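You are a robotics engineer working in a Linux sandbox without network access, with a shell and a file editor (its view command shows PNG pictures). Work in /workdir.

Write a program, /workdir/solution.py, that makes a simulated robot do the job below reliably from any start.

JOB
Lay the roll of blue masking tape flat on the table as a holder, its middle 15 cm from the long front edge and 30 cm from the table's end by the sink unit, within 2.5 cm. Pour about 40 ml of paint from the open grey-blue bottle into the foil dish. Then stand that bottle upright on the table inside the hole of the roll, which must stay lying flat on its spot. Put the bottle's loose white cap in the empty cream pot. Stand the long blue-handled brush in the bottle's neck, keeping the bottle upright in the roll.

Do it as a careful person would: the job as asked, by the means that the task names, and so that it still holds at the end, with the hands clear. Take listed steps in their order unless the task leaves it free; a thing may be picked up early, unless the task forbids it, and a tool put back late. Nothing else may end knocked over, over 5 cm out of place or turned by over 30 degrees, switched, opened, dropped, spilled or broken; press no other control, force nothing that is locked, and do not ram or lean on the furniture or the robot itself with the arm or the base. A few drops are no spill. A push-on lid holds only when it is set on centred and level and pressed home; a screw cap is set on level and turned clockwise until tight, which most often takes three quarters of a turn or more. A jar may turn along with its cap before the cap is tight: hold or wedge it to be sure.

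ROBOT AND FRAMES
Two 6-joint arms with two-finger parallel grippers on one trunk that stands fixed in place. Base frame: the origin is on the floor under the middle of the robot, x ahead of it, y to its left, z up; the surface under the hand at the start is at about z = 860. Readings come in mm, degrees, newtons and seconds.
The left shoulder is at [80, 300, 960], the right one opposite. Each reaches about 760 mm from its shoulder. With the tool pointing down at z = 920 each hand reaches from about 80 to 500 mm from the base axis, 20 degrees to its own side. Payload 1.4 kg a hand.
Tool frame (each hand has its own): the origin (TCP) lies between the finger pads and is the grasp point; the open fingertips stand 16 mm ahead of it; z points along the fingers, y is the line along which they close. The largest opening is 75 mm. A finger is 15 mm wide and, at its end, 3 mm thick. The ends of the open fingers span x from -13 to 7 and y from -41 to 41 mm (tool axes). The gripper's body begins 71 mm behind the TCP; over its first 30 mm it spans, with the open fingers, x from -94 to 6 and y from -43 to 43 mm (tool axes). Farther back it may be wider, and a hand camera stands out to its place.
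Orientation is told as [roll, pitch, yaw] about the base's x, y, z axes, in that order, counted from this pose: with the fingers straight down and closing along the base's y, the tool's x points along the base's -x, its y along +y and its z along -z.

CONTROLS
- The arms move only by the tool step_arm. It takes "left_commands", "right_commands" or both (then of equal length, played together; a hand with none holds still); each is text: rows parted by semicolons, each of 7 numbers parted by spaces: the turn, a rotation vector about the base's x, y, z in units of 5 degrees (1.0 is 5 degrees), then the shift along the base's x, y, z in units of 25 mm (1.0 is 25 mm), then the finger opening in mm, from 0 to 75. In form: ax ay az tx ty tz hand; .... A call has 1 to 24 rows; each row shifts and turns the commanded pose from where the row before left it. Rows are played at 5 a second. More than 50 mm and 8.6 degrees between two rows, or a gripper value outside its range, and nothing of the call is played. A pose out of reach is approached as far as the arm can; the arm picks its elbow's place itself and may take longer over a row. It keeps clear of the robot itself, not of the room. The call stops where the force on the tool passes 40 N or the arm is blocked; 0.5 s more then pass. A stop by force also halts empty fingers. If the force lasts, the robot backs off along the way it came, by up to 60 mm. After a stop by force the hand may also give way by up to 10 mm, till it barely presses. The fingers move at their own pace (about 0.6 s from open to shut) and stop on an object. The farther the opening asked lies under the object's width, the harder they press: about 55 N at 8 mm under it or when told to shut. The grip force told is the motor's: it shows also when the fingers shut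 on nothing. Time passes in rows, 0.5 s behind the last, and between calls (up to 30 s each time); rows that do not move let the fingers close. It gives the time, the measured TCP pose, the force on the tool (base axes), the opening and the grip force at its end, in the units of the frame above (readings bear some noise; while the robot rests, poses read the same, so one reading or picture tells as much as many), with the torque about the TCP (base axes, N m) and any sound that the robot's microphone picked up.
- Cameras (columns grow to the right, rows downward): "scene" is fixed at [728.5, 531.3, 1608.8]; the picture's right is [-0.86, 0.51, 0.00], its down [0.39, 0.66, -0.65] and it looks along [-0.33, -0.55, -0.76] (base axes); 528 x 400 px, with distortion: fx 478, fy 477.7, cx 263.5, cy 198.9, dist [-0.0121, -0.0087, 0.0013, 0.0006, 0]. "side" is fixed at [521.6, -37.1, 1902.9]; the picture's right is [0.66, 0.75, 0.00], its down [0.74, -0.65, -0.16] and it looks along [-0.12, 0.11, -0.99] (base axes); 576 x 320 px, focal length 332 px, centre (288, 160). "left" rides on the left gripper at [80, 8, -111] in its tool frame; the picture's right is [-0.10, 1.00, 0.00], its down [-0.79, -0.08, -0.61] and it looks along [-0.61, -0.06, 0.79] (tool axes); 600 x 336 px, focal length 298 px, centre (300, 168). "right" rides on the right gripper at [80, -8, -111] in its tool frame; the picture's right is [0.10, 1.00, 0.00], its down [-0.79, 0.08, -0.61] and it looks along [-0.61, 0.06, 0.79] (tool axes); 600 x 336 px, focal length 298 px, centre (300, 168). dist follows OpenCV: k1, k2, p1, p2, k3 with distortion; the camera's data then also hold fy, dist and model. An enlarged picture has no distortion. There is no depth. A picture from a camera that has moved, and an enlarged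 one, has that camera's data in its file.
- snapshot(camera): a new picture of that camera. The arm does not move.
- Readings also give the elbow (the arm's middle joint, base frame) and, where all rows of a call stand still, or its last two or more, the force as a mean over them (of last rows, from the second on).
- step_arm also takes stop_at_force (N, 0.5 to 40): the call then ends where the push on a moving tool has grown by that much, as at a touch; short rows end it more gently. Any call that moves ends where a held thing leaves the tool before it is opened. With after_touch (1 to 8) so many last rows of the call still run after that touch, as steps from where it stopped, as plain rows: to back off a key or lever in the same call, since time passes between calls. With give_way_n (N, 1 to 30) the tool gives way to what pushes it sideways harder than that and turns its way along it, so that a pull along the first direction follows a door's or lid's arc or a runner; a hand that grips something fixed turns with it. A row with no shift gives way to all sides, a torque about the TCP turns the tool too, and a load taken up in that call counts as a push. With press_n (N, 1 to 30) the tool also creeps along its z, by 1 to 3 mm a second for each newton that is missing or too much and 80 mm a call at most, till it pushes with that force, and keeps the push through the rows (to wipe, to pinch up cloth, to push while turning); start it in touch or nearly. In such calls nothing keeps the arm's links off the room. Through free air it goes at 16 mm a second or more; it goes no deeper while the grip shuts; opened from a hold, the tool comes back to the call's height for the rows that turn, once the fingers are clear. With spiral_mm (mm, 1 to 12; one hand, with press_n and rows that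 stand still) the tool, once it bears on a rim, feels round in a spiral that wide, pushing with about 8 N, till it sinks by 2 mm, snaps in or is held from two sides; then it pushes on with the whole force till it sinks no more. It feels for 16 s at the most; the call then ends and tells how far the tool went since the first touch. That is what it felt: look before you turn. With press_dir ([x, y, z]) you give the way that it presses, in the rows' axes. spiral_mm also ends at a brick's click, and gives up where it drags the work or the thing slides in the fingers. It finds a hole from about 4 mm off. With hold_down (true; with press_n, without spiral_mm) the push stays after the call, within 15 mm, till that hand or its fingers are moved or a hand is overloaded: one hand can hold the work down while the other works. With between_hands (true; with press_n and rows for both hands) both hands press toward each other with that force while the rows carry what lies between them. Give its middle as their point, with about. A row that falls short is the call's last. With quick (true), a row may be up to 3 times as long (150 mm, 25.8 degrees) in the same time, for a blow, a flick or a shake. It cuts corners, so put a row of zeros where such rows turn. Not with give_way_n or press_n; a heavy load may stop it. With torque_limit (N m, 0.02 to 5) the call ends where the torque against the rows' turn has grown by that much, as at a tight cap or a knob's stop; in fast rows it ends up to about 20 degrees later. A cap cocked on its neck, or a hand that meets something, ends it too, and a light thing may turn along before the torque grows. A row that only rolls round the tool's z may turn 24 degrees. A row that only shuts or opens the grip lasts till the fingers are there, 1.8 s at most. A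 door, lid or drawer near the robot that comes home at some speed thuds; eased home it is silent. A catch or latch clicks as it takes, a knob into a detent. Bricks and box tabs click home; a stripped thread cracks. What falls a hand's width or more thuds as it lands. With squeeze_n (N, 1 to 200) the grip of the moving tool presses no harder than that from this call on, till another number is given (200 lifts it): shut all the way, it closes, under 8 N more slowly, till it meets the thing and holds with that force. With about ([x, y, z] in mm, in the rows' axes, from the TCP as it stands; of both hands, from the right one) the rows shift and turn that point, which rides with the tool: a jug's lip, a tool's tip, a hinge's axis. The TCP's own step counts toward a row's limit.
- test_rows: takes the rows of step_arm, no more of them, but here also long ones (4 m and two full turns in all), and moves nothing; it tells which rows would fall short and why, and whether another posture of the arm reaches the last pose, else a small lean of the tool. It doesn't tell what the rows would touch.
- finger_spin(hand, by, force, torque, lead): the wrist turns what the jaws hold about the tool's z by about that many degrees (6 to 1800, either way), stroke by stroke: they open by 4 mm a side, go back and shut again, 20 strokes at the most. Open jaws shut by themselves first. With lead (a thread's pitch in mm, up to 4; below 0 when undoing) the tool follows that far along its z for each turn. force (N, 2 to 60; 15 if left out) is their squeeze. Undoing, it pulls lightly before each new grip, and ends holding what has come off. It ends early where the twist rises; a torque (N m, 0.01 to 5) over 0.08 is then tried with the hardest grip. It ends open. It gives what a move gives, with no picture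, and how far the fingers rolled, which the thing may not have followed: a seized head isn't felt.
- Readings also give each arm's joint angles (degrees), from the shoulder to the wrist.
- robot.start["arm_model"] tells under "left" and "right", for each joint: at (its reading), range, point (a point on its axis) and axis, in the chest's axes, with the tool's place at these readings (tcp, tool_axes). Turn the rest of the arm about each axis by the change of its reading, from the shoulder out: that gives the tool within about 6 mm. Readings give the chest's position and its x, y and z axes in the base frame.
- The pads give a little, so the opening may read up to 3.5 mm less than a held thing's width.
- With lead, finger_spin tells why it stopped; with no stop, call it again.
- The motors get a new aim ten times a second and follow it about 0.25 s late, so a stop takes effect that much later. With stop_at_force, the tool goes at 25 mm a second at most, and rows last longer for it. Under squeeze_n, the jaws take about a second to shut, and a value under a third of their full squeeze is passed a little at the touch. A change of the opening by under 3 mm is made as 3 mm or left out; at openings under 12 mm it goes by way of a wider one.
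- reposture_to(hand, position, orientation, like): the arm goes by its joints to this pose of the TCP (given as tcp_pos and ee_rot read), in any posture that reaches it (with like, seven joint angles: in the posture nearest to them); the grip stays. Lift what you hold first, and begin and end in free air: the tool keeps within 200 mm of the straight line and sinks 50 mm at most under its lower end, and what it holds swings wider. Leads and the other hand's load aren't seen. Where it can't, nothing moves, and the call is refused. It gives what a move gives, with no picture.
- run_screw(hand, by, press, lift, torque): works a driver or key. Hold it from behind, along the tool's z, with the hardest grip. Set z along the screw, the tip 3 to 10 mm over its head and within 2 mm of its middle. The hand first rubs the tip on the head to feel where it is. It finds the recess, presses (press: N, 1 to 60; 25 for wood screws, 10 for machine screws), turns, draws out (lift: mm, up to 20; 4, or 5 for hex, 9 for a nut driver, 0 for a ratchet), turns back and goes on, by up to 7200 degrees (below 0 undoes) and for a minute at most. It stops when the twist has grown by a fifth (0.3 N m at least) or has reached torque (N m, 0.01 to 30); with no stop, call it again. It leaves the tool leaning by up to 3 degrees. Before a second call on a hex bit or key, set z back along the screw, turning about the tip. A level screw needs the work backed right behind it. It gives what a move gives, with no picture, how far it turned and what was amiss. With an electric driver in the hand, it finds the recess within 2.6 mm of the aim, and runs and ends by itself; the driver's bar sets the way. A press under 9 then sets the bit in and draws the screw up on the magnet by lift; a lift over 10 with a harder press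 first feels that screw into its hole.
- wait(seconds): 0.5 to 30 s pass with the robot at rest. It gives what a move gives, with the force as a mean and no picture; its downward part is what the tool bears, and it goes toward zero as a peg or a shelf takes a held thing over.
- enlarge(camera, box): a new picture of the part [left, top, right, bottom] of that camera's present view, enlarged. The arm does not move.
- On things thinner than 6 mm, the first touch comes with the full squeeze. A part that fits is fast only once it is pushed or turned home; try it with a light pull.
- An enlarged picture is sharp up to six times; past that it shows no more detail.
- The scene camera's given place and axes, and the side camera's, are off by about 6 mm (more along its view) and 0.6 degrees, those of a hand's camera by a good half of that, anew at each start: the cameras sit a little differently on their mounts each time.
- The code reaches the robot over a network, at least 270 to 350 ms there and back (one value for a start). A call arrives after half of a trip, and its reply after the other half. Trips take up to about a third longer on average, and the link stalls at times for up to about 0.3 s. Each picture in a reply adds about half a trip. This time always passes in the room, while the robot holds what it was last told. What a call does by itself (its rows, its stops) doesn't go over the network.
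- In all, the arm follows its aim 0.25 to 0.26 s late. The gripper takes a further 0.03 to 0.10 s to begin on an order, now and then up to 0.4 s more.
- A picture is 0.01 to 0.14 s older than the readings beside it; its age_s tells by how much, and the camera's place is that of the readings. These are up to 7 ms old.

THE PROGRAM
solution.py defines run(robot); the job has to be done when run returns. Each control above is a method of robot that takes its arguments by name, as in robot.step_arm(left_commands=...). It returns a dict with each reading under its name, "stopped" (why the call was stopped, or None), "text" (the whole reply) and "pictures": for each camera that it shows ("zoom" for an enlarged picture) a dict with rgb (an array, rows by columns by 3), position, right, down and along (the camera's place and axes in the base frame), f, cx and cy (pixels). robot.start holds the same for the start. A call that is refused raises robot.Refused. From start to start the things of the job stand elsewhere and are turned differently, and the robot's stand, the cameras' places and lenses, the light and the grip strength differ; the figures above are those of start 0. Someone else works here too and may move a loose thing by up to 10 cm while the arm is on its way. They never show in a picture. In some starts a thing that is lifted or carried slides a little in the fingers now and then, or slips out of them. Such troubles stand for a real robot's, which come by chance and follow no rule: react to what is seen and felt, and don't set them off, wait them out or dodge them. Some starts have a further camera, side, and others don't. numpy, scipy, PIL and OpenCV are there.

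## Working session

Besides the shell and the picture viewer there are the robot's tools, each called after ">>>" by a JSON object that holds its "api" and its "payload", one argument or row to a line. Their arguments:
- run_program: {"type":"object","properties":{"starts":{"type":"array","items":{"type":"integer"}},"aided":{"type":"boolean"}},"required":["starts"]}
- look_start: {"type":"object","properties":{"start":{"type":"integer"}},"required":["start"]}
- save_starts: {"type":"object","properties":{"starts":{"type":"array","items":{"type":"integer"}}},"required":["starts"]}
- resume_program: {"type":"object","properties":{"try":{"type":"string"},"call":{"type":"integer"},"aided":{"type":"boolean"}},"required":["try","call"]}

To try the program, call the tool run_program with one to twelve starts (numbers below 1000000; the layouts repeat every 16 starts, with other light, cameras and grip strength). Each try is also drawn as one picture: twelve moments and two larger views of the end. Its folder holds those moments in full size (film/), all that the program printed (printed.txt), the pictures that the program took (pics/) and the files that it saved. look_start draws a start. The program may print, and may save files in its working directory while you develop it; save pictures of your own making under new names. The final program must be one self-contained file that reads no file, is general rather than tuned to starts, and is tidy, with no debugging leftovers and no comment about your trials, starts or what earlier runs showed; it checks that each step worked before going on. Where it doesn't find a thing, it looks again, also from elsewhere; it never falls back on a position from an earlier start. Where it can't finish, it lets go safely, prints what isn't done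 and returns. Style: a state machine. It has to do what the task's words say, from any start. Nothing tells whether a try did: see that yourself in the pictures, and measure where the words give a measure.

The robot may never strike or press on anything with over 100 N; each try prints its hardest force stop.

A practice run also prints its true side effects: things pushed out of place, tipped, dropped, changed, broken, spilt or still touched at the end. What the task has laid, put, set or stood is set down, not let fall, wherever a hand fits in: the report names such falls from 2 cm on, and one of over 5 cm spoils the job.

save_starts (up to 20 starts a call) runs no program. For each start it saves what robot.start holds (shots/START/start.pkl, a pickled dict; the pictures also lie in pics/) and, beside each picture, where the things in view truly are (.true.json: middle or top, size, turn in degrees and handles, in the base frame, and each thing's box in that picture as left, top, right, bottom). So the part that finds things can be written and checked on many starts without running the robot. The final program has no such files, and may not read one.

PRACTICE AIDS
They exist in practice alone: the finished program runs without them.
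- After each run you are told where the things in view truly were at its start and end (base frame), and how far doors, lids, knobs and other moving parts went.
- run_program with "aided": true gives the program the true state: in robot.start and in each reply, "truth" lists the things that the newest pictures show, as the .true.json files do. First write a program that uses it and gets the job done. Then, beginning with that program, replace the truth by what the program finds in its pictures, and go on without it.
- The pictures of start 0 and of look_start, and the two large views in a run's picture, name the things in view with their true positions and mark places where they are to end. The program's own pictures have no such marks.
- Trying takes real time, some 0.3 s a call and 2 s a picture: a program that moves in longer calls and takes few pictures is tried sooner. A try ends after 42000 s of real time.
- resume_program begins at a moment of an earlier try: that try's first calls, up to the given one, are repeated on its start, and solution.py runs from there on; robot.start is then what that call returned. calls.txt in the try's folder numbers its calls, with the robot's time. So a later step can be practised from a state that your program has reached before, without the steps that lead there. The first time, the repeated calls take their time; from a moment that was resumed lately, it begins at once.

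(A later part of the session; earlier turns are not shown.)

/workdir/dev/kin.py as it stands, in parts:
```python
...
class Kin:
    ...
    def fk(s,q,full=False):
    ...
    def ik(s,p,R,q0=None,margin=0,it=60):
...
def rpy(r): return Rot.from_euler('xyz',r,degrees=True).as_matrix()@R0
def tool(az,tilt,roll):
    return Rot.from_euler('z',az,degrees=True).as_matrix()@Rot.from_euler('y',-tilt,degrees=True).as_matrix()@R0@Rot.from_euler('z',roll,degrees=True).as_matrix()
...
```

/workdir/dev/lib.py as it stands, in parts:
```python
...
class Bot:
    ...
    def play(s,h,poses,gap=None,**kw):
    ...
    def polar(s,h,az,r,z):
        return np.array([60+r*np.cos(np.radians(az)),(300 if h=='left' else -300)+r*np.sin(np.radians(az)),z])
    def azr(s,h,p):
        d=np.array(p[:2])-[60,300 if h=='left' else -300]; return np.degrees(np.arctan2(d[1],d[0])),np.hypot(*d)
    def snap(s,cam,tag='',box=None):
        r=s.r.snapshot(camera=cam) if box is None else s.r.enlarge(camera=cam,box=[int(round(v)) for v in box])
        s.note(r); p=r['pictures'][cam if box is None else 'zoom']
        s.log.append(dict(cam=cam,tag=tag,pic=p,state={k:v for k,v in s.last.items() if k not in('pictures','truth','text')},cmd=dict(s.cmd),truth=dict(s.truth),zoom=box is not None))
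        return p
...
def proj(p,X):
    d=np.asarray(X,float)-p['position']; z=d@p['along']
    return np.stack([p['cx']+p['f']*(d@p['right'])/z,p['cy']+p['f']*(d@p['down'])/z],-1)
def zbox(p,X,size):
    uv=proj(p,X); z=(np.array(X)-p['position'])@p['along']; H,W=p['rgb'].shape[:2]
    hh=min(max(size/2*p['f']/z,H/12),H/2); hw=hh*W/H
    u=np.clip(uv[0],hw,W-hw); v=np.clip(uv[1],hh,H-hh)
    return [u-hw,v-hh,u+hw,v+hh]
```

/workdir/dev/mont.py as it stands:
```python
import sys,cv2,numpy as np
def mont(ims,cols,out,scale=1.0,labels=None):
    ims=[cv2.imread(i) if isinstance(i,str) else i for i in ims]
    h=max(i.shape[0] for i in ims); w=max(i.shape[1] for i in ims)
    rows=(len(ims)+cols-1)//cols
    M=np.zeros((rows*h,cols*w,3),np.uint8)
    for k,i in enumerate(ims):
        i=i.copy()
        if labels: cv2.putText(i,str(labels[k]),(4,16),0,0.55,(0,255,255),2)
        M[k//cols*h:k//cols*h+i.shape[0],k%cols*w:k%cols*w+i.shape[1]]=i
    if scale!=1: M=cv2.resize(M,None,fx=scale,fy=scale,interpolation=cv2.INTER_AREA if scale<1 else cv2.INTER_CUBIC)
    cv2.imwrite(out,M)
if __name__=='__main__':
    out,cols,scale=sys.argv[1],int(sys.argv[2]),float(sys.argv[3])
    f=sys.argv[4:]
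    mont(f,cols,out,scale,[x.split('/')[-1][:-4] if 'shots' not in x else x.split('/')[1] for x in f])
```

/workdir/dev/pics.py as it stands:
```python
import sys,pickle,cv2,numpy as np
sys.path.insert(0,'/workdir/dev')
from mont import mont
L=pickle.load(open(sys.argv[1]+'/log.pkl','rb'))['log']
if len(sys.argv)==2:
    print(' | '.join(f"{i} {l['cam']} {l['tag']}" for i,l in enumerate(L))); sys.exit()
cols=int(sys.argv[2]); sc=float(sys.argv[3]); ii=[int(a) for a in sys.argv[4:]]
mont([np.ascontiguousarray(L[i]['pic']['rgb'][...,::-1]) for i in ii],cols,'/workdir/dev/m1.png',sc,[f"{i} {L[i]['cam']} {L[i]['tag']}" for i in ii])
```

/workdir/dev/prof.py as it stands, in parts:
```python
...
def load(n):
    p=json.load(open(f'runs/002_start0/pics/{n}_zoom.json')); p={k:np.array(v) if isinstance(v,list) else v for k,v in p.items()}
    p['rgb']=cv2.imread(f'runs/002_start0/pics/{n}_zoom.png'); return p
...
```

View /workdir/dev/m1.png

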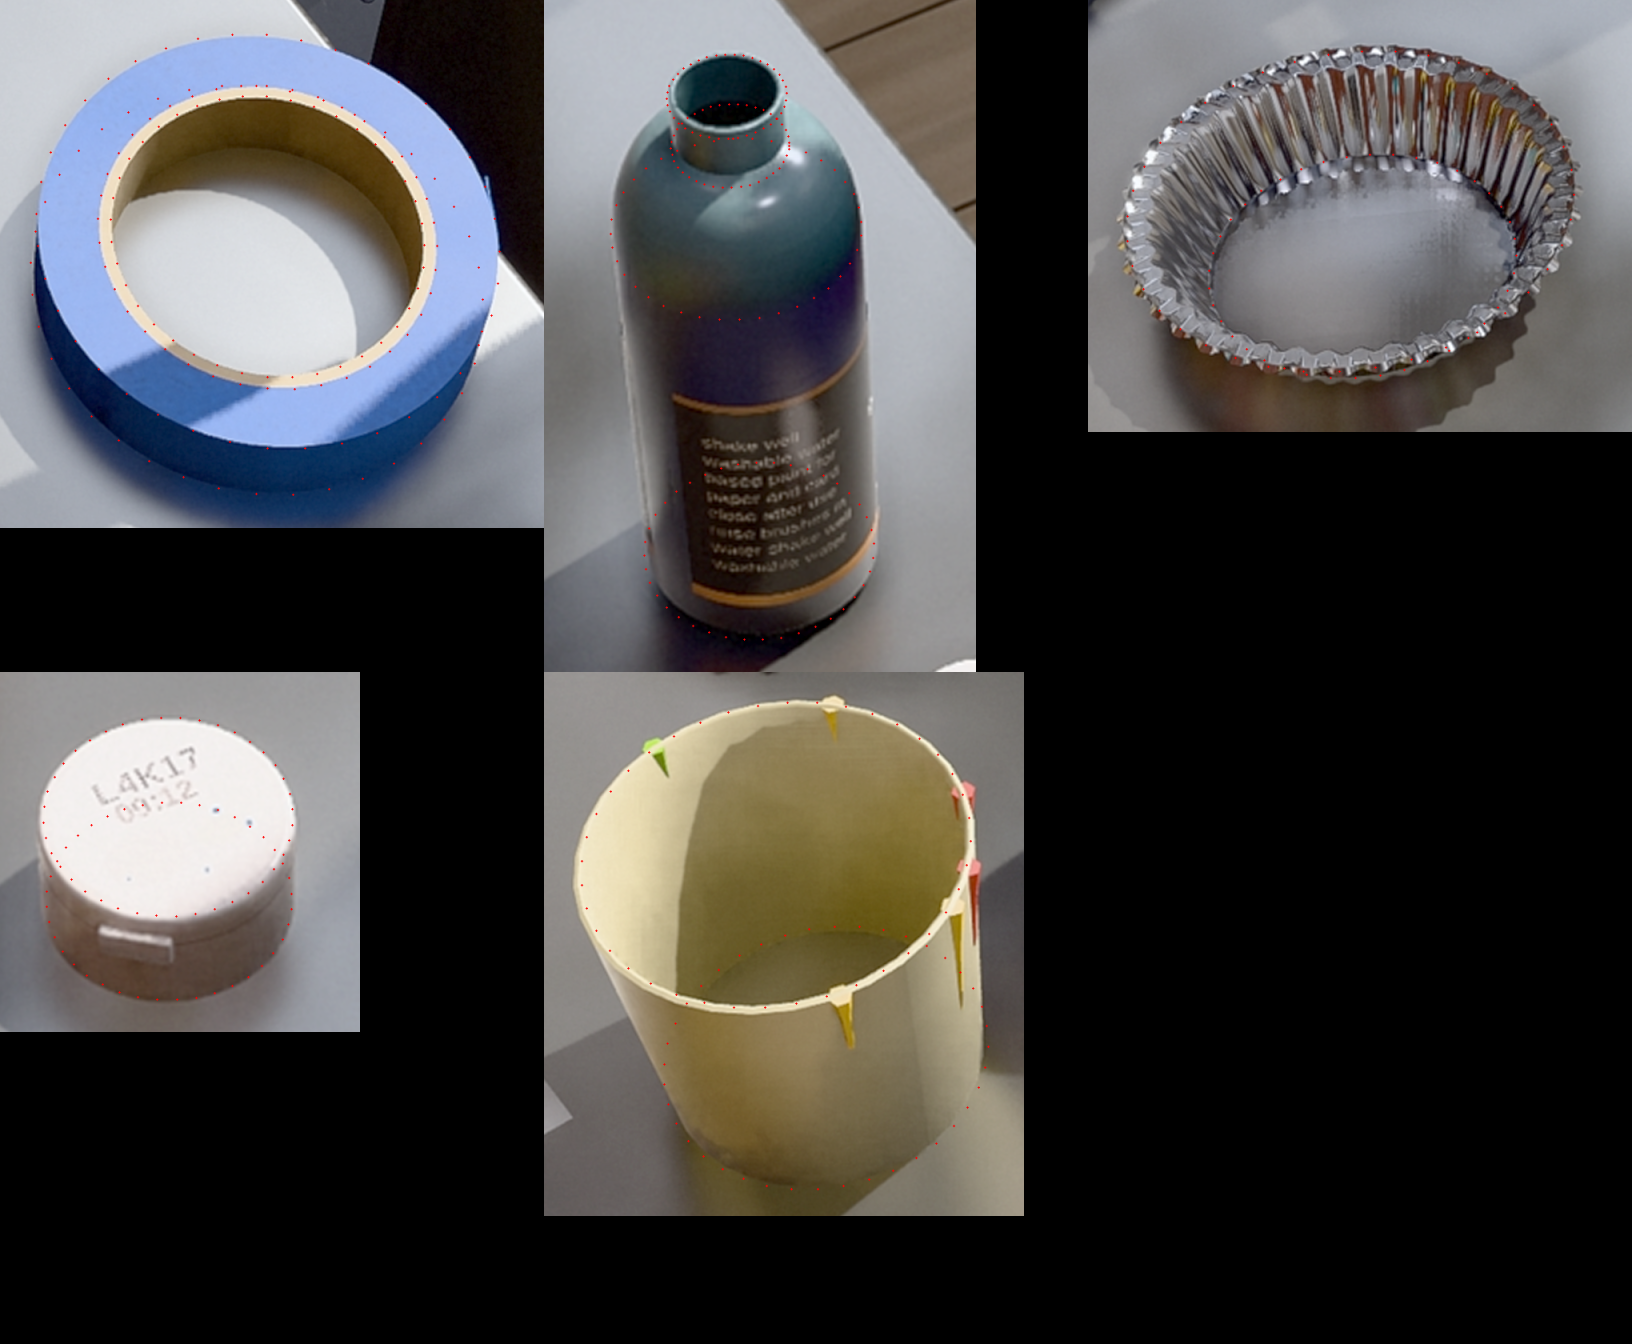

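```bash
cd /workdir
cat >> dev/lib.py <<'E'
KP=np.array([80,80,80,10,10,10.])
class Bot2(Bot):
    """desired poses with load feed-forward"""
    def __init__(s,robot):
        super().__init__(robot); s.des=dict(s.cmd); s.m={h:0. for h in s.K}; s.com={h:np.zeros(3) for h in s.K}; s.bias={h:np.zeros(6) for h in s.K}; s.tr=[]
    def sag(s,h,q):
        p,R,P,A=s.K[h].fk(q,True); c=p+R@s.com[h]
        return np.degrees(np.cross(A,c-P)[:,2]*1e-3*-9.81/KP)
    def run(s,h,poses,gap=None,**kw):
        K=s.K[h]; q=s.q(h); out=[]
        for p,R in poses:
            q,e=K.ik(p,R,q); out.append(K.fk(q-s.m[h]*s.sag(h,q)+s.bias[h]))
        s.des[h]=poses[-1]; s.qd=q
        r=s.play(h,out,gap,**kw)
        s.tr.append(dict(h=h,qd=q,qc=K.ik(*s.cmd[h],q)[0],q=s.q(h),t=r['t'],m=s.m[h],sag=s.sag(h,q),F=r[h+'_ft_force'],T=r[h+'_ft_torque'],truth=dict(s.truth),pose=s.pose(h)))
        return r
    def line(s,h,p,R=None,v=30,w=6,gap=None,hold=0,**kw):
        p0,R0_=s.des[h]; R=R0_ if R is None else R; p=np.array(p,float)
        rv=Rot.from_matrix(R@R0_.T).as_rotvec()
        n=max(1,int(np.ceil(max(np.linalg.norm(p-p0)/v,np.degrees(np.linalg.norm(rv))/w))))
        return s.run(h,[(p0+(p-p0)*k/n,Rot.from_rotvec(rv*k/n).as_matrix()@R0_) for k in range(1,n+1)]+[(p,R)]*hold,gap,**kw)
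    def joint(s,h,p,R,hold=1,gap=None,**kw):
        K=s.K[h]; q0,_=K.ik(*s.des[h],s.q(h)); q1,e=K.ik(np.array(p,float),R,q0,2)
        if e>1: print('unreach',h,p,e)
        for n in range(1,200):
            P=[K.fk(q0+(q1-q0)*k/n) for k in range(n+1)]
            if all(np.linalg.norm(a[0]-b[0])<35 and Rot.from_matrix(a[1]@b[1].T).magnitude()<np.radians(6.5) for a,b in zip(P,P[1:])): break
        return s.run(h,P[1:]+[P[-1]]*hold,gap,**kw)
    def err(s,h):
        p,R=s.pose(h); return np.round(p-s.des[h][0],1).tolist(),np.round(Rot.from_matrix(R@s.des[h][1].T).as_rotvec(degrees=True),1).tolist(),np.round(s.q(h)-s.qd,2).tolist()
    def save(s):
        pickle.dump(dict(log=s.log,start=s.r.start,tr=s.tr),open('log.pkl','wb'))
E
cat > solution.py <<'E'
import sys; sys.path.insert(0,'/workdir/dev')
from lib import *
def run(robot):
    sys.stdout=open('out.txt','w',buffering=1)
    b=Bot2(robot); T=dict(b.truth)
    for h in('left','right'):
        b.line(h,b.cmd[h][0]+[-30,0,110])
        b.joint(h,b.polar(h,0,250,1050),tool(0,10,0))
    B=np.array(T['paint bottle']['centre']); D=np.array(T['foil dish']['centre'])
    h='right'
    for g in(0,31,75):
        b.line(h,b.des[h][0],gap=g,hold=4); b.snap(h,('gap',g))
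    az,r=b.azr(h,B); G=np.array([B[0],B[1],942.]); R=tool(az,55,0)
    b.joint(h,G-R[:,2]*90,R)
    b.line(h,G,v=15,hold=1)
    sc=robot.start['pictures']['scene']; sd=robot.start['pictures']['side']
    b.line(h,G,gap=0,hold=4,squeeze_n=25)
    b.m[h]=0.27; b.com[h]=R.T@[0,0,-20]
    b.line(h,G+[0,0,50],v=10,hold=1); print(b.err(h)); 
    azd,rd=b.azr(h,D); yaw=azd-5
    Rz=Rot.from_euler('z',yaw,degrees=True).as_matrix(); ex,ey,ez=Rz.T
    def pose(phi):
        Rb=Rot.from_rotvec(-ex*np.radians(phi)).as_matrix()
        lipz=np.interp(phi,[0,45,70,90],[1055,1010,960,925])
        lip=np.array([D[0],D[1],lipz])-ey*12
        return lip-Rb@(ez*64+ey*12),Rb@tool(yaw,55,0)
    b.joint(h,*pose(0)); print(b.err(h))
    b.joint('left',b.polar('left',-45,430,1080),tool(-45,29,0)@Rot.from_euler('z',0,degrees=True).as_matrix())
    pl=b.snap('left','obs'); box=zbox(pl,D+[0,-10,25],150)
    cur=0
    for phi in [60,70,74,76,78,80,82,84,86,88,90,60]:
        n=int(np.ceil(abs(phi-cur)/4))
        b.run(h,[pose(cur+(phi-cur)*k/n) for k in range(1,n+1)]); cur=phi
        for k in range(3 if phi>75 else 1):
            b.snap('left',(phi,b.last['t']),box)
            b.last=b.r.wait(seconds=1.5)
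        print(phi,b.last['t'],b.err(h),[ (t.get('tilt'),t.get('centre'),t.get('top'),t.get('size')) for t in b.last['truth'] if 'paint b' in t['name'] and 'cap' not in t['name']])
        if phi in(84,90): b.snap(h,phi); b.snap('scene',phi,zbox(sc,D,200)); b.snap('side',phi,zbox(sd,D,200))
    b.save()
E
```

```text
(no output)
```

>>> {"api": "run_program", "payload": {
  "starts": [3],
  "aided": true
}}

```text
start 3: the program ran to its end; ended at 135 s after 91 calls; force stops 0; side effects: paint blue tipped; paint blue is still touched; picture: runs/006_start3/film.png
truly, at the start (base frame, mm): masking tape middle [496.0, 246.0, 872.0], turned 104.0 degrees; steel table top [880.0, -300.0, 860.0], turned -180.0 degrees; paint bottle middle [483.0, -60.0, 933.0], turned -177.0 degrees; foil dish middle [537.0, -220.0, 872.0], turned 9.0 degrees; paint bottle cap middle [500.0, 0.0, 868.0], turned -180.0 degrees; mixing pot middle [651.0, -57.0, 890.0], turned 75.0 degrees; art brush middle [583.0, -337.0, 865.0], turned 173.0 degrees; paint blue top [483.0, -60.0, 864.0], turned -177.0 degrees; glue stick middle [740.0, -320.0, 904.0], turned -90.0 degrees; glue stick cap middle [740.0, -320.0, 943.0], turned -90.0 degrees; flower painting middle [755.0, 320.0, 860.0], turned -169.0 degrees; rubber stamp middle [740.0, -420.0, 899.0], turned -102.0 degrees; blunt pencil middle [758.0, -222.0, 864.0], turned -91.0 degrees; blunt pencil middle [771.0, -258.0, 864.0], turned -82.0 degrees; sun painting middle [770.0, 205.0, 860.0], turned 172.0 degrees; blunt pencil middle [778.0, -191.0, 864.0], turned -97.0 degrees
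truly, at the end (base frame, mm): masking tape middle [496.0, 246.0, 872.0], turned 104.0 degrees; steel table top [880.0, -300.0, 860.0], turned -180.0 degrees; paint bottle middle [547.0, -301.0, 952.0], turned 170.0 degrees; foil dish middle [537.0, -220.0, 872.0], turned 9.0 degrees; paint bottle cap middle [500.0, 0.0, 868.0], turned -180.0 degrees; mixing pot middle [651.0, -57.0, 890.0], turned 75.0 degrees; art brush middle [583.0, -337.0, 865.0], turned 173.0 degrees; paint blue top [552.0, -360.0, 917.0], turned 170.0 degrees; glue stick cap middle [740.0, -320.0, 943.0], turned -90.0 degrees; glue stick middle [740.0, -320.0, 904.0], turned -90.0 degrees; blunt pencil middle [758.0, -222.0, 864.0], turned -91.0 degrees; blunt pencil middle [771.0, -258.0, 864.0], turned -82.0 degrees; rubber stamp middle [740.0, -420.0, 899.0], turned -102.0 degrees; blunt pencil middle [778.0, -191.0, 864.0], turned -97.0 degrees; blank card middle [762.0, -105.0, 860.0], turned -173.0 degrees; wooden plaque middle [760.0, -540.0, 864.0], turned -180.0 degrees
```

```bash
cd /workdir; cut -c1-260 runs/006_start3/out.txt; python3 dev/pics.py runs/006_start3 | cut -c1-1200; python3 dev/pics.py runs/006_start3 3 0.8 3 9 12 13 15 16 18 19 21 23 24 27
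```

```text
([-0.4, -0.2, -8.6], [-0.3, 0.6, -0.2], [0.03, 0.68, 0.79, -0.77, 0.09, 0.2])
([0.7, 2.0, -4.8], [-0.4, 0.6, 0.1], [0.38, 0.7, -0.11, -0.02, 0.3, -0.11])
60 38.4 ([1.7, 0.6, 5.8], [0.6, -0.6, 0.1], [-0.08, -0.58, -0.63, 0.78, -0.33, 0.42]) [(58, [550.0, -303.0, 960.0], None, [52.0, 52.0, 146.0]), (None, None, [555.0, -361.0, 924.0], [34.0, 34.0])]
70 42.7 ([2.6, 0.0, 5.4], [0.6, -0.6, 0.1], [-0.18, -0.52, -0.62, 0.61, -0.34, 0.35]) [(69, [551.0, -307.0, 952.0], None, [52.0, 52.0, 146.0]), (None, None, [557.0, -371.0, 927.0], [34.0, 34.0])]
74 46.8 ([2.1, -0.0, 3.5], [0.4, -0.3, -0.1], [-0.11, -0.3, -0.59, 0.77, -0.15, 0.38]) [(73, [550.0, -308.0, 949.0], None, [52.0, 52.0, 146.0]), (None, None, [556.0, -374.0, 928.0], [34.0, 34.0])]
76 56.9 ([2.5, 0.1, 4.5], [0.6, -0.7, 0.1], [-0.16, -0.43, -0.5, 0.34, -0.42, 0.42]) [(75, [551.0, -308.0, 949.0], None, [52.0, 52.0, 146.0]), (None, None, [557.0, -375.0, 930.0], [34.0, 34.0])]
78 66.8 ([1.5, 0.4, 3.8], [0.5, -0.6, 0.3], [-0.1, -0.52, -0.15, 0.27, -0.53, 0.32]) [(77, [550.0, -308.0, 948.0], None, [52.0, 52.0, 146.0]), (None, None, [556.0, -375.0, 932.0], [34.0, 34.0])]
80 76.8 ([1.1, -0.1, 3.4], [0.5, -0.2, -0.0], [-0.12, -0.67, -0.34, 0.94, -0.27, 0.57]) [(79, [549.0, -309.0, 946.0], None, [52.0, 52.0, 146.0]), (None, None, [555.0, -376.0, 933.0], [34.0, 34.0])]
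82 86.7 ([1.8, 0.2, 3.9], [0.3, -0.5, 0.0], [-0.03, -0.37, -0.36, 0.35, -0.05, 0.26]) [(81, [550.0, -309.0, 946.0], None, [52.0, 52.0, 146.0]), (None, None, [556.0, -377.0, 935.0], [34.0, 34.0])]
84 96.5 ([1.3, 0.5, 2.9], [0.5, -0.0, -0.1], [-0.04, -0.62, -0.42, 1.47, -0.06, 0.78]) [(83, [549.0, -309.0, 944.0], None, [52.0, 52.0, 146.0]), (None, None, [555.0, -377.0, 935.0], [34.0, 34.0])]
86 108.1 ([1.4, 0.0, 3.5], [0.4, -0.3, -0.1], [-0.03, -0.52, -0.3, 0.79, -0.1, 0.44]) [(85, [549.0, -309.0, 944.0], None, [52.0, 52.0, 146.0]), (None, None, [555.0, -377.0, 938.0], [34.0, 34.0])]
88 117.9 ([1.2, -0.1, 4.5], [0.6, -0.6, 0.1], [-0.1, -0.66, -0.11, 0.4, -0.26, 0.51]) [(87, [549.0, -309.0, 944.0], None, [52.0, 52.0, 146.0]), (None, None, [555.0, -378.0, 940.0], [34.0, 34.0])]
90 127.9 ([0.5, -0.7, 6.4], [0.3, -0.8, -0.0], [-0.07, -0.84, -0.05, 0.09, -0.06, 0.2]) [(89, [548.0, -309.0, 945.0], None, [52.0, 52.0, 146.0]), (None, None, [553.0, -378.0, 944.0], [34.0, 34.0])]
60 134.8 ([-0.2, -0.0, -1.7], [-0.6, -0.3, -0.5], [0.22, 0.62, 0.07, -1.12, 0.97, -0.38]) [(59, [547.0, -301.0, 952.0], None, [52.0, 52.0, 146.0]), (None, None, [552.0, -360.0, 917.0], [34.0, 34.0])]
0 right ('gap', 0) | 1 right ('gap', 31) | 2 right ('gap', 75) | 3 left obs | 4 left (60, 35.4) | 5 left (70, 39.9) | 6 left (74, 43.8) | 7 left (76, 47.9) | 8 left (76, 50.8) | 9 left (76, 53.7) | 10 left (78, 58.0) | 11 left (78, 60.9) | 12 left (78, 63.9) | 13 left (80, 67.9) | 14 left (80, 70.9) | 15 left (80, 73.9) | 16 left (82, 77.8) | 17 left (82, 80.8) | 18 left (82, 83.8) | 19 left (84, 87.8) | 20 left (84, 90.7) | 21 left (84, 93.6) | 22 right 84 | 23 scene 84 | 24 side 84 | 25 left (86, 99.3) | 26 left (86, 102.3) | 27 left (86, 105.2) | 28 left (88, 109.2) | 29 left (88, 112.1) | 30 left (88, 115.0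) | 31 left (90, 119.1) | 32 left (90, 122.0) | 33 left (90, 125.0) | 34 right 90 | 35 scene 90 | 36 side 90 | 37 left (60, 131.9)
```

View /workdir/dev/m1.png

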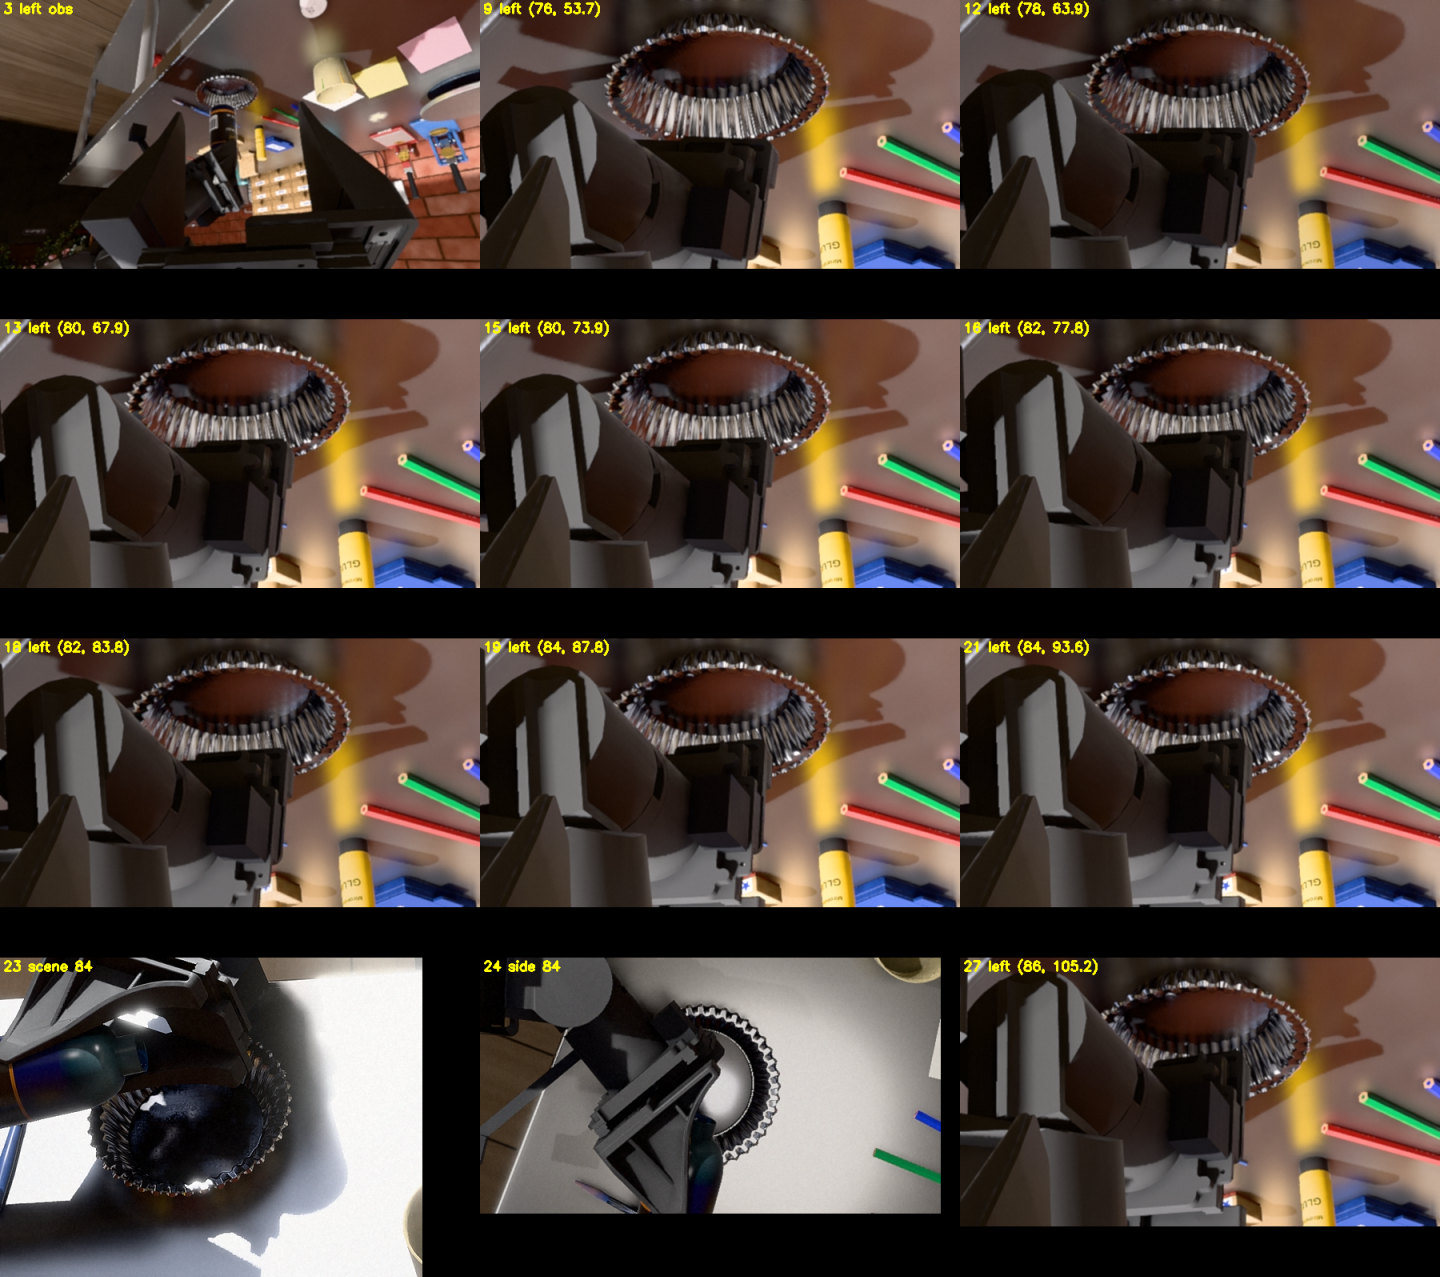

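```bash
cd /workdir; python3 dev/pics.py runs/006_start3 3 0.9 30 33 37 34 35 36 0 1 2
```

```text
(no output)
```

View /workdir/dev/m1.png

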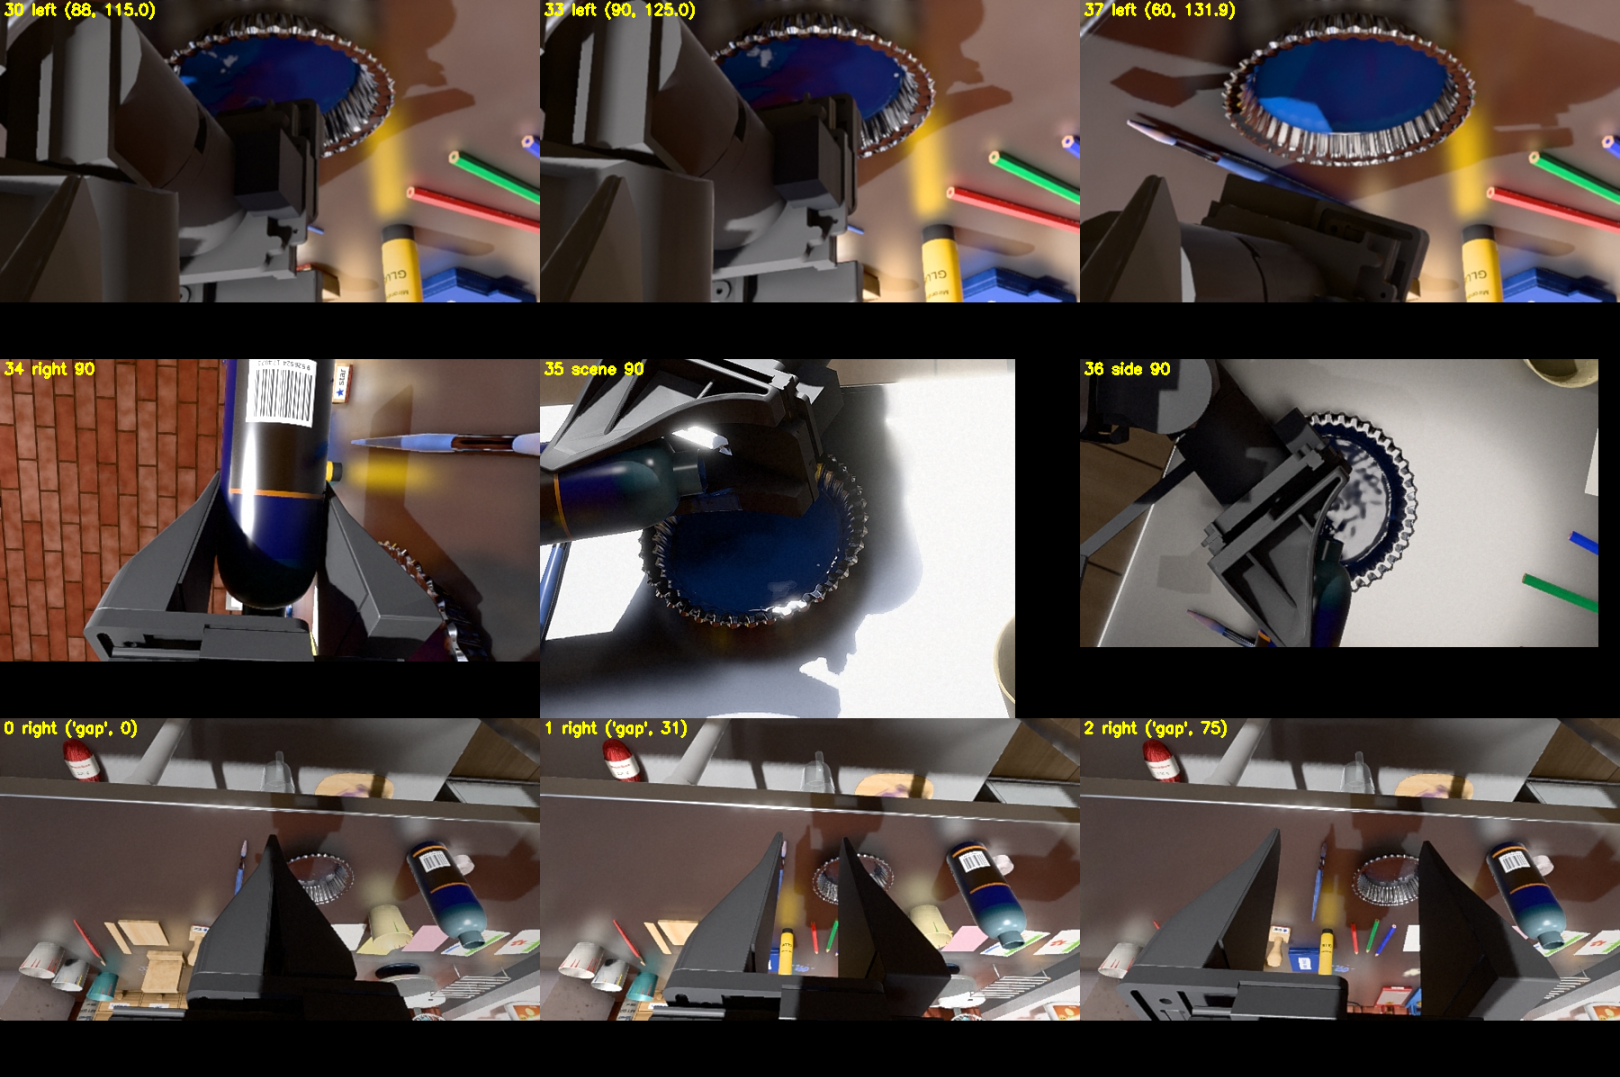

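```bash
cd /workdir; python3 - <<'E'
import sys,pickle,cv2,numpy as np
sys.path.insert(0,'dev')
from mont import mont
L=pickle.load(open('runs/006_start3/log.pkl','rb'))['log']
ii=[21,25,27,28,29,30,31,33,37]
mont([(255*(L[i]['pic']['rgb'][10:200,150:460,::-1]/255)**0.7).astype(np.uint8) for i in ii],3,'dev/m1.png',1.6,[str(L[i]['tag']) for i in ii])
E
```

```text
(no output)
```

View /workdir/dev/m1.png

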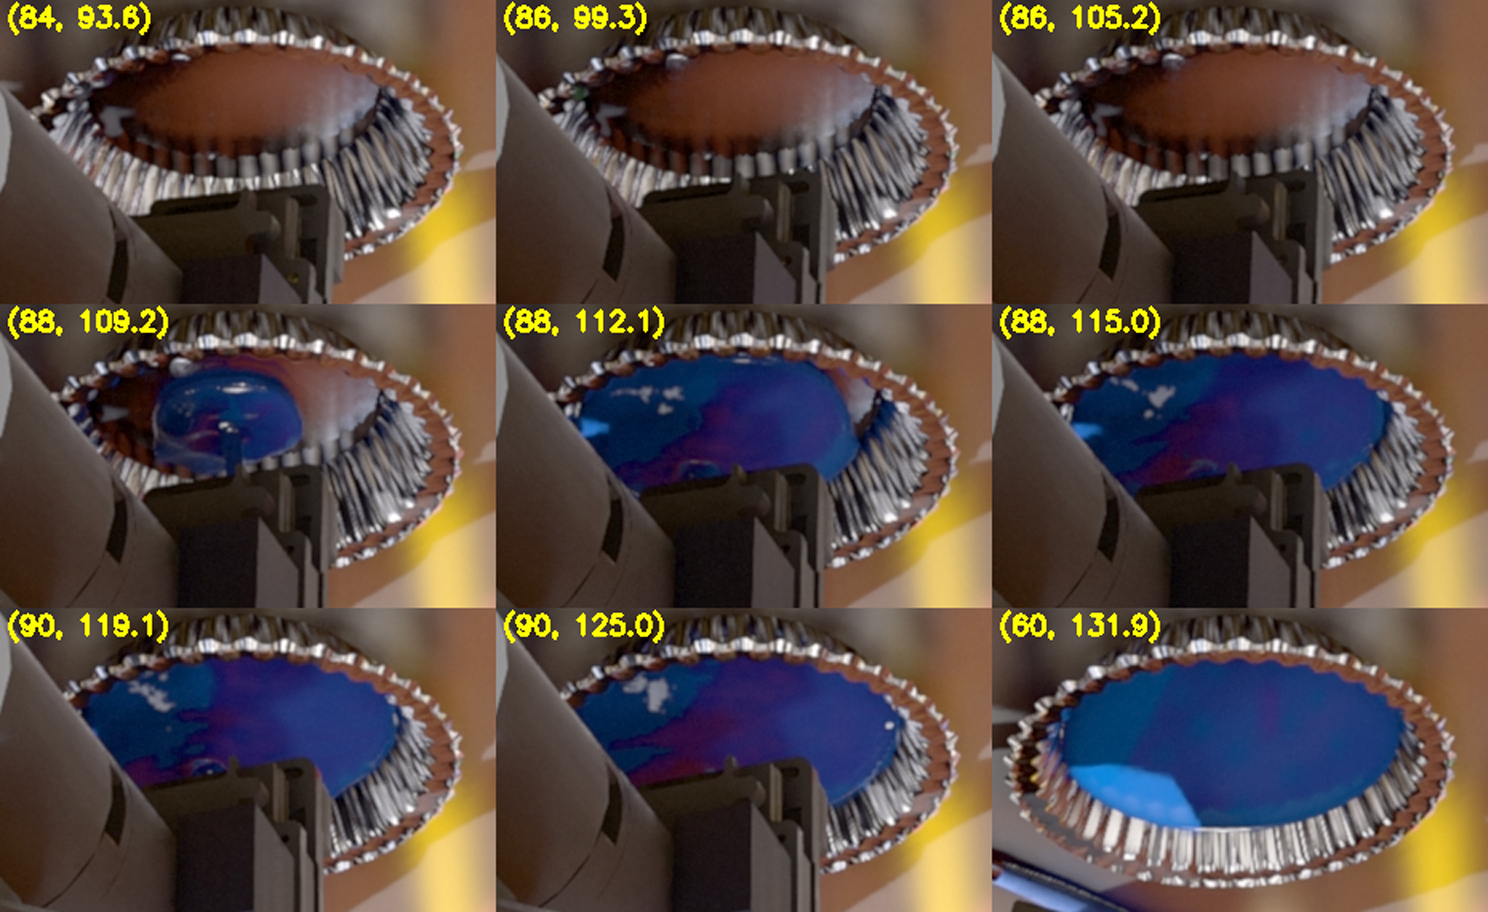

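```bash
cd /workdir
python3 - <<'E'
import sys,pickle,cv2,numpy as np
sys.path.insert(0,'dev')
from lib import *
from mont import mont
L=pickle.load(open('runs/006_start3/log.pkl','rb'))['log']
out=[]
for i in (0,2):
    im=cv2.resize((255*(L[i]['pic']['rgb'][100:,:,::-1]/255)**0.5).astype(np.uint8),None,fx=1.6,fy=1.6,interpolation=cv2.INTER_CUBIC)
    for u in range(0,600,50):
        for v in range(100,336,50): cv2.circle(im,(int(u*1.6),int((v-100)*1.6)),2,(0,0,255),-1)
    out.append(im)
l=L[36]; p=l['pic']; im=cv2.resize((255*(p['rgb'][:,:,::-1]/255)**0.6).astype(np.uint8),None,fx=2.4,fy=2.4,interpolation=cv2.INTER_CUBIC)
P=np.array(l['state']['right_tcp_pos']); R=rpy(l['state']['right_ee_rot'])
l2=L[24]; p=l2['pic']; im=cv2.resize((255*(p['rgb'][:,:,::-1]/255)**0.6).astype(np.uint8),None,fx=2.4,fy=2.4,interpolation=cv2.INTER_CUBIC)
P=np.array(l2['state']['right_tcp_pos']); R=rpy(l2['state']['right_ee_rot']); print(R.round(2))
off=np.array([287.,172])*0
for x in range(-100,21,20):
    for z in range(-100,21,20):
        u=proj(p,P+R@[x,-27,z])*2.4; cv2.circle(im,(int(u[0]),int(u[1])),4 if x==0 and z==0 else 2,(0,0,255),-1)
out.append(im[150:,100:1060])
cv2.imwrite('dev/m1.png',np.vstack(out))
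E
```

```text
[[-0.51 -0.01  0.86]
 [-0.86  0.11 -0.5 ]
 [-0.09 -0.99 -0.06]]
```

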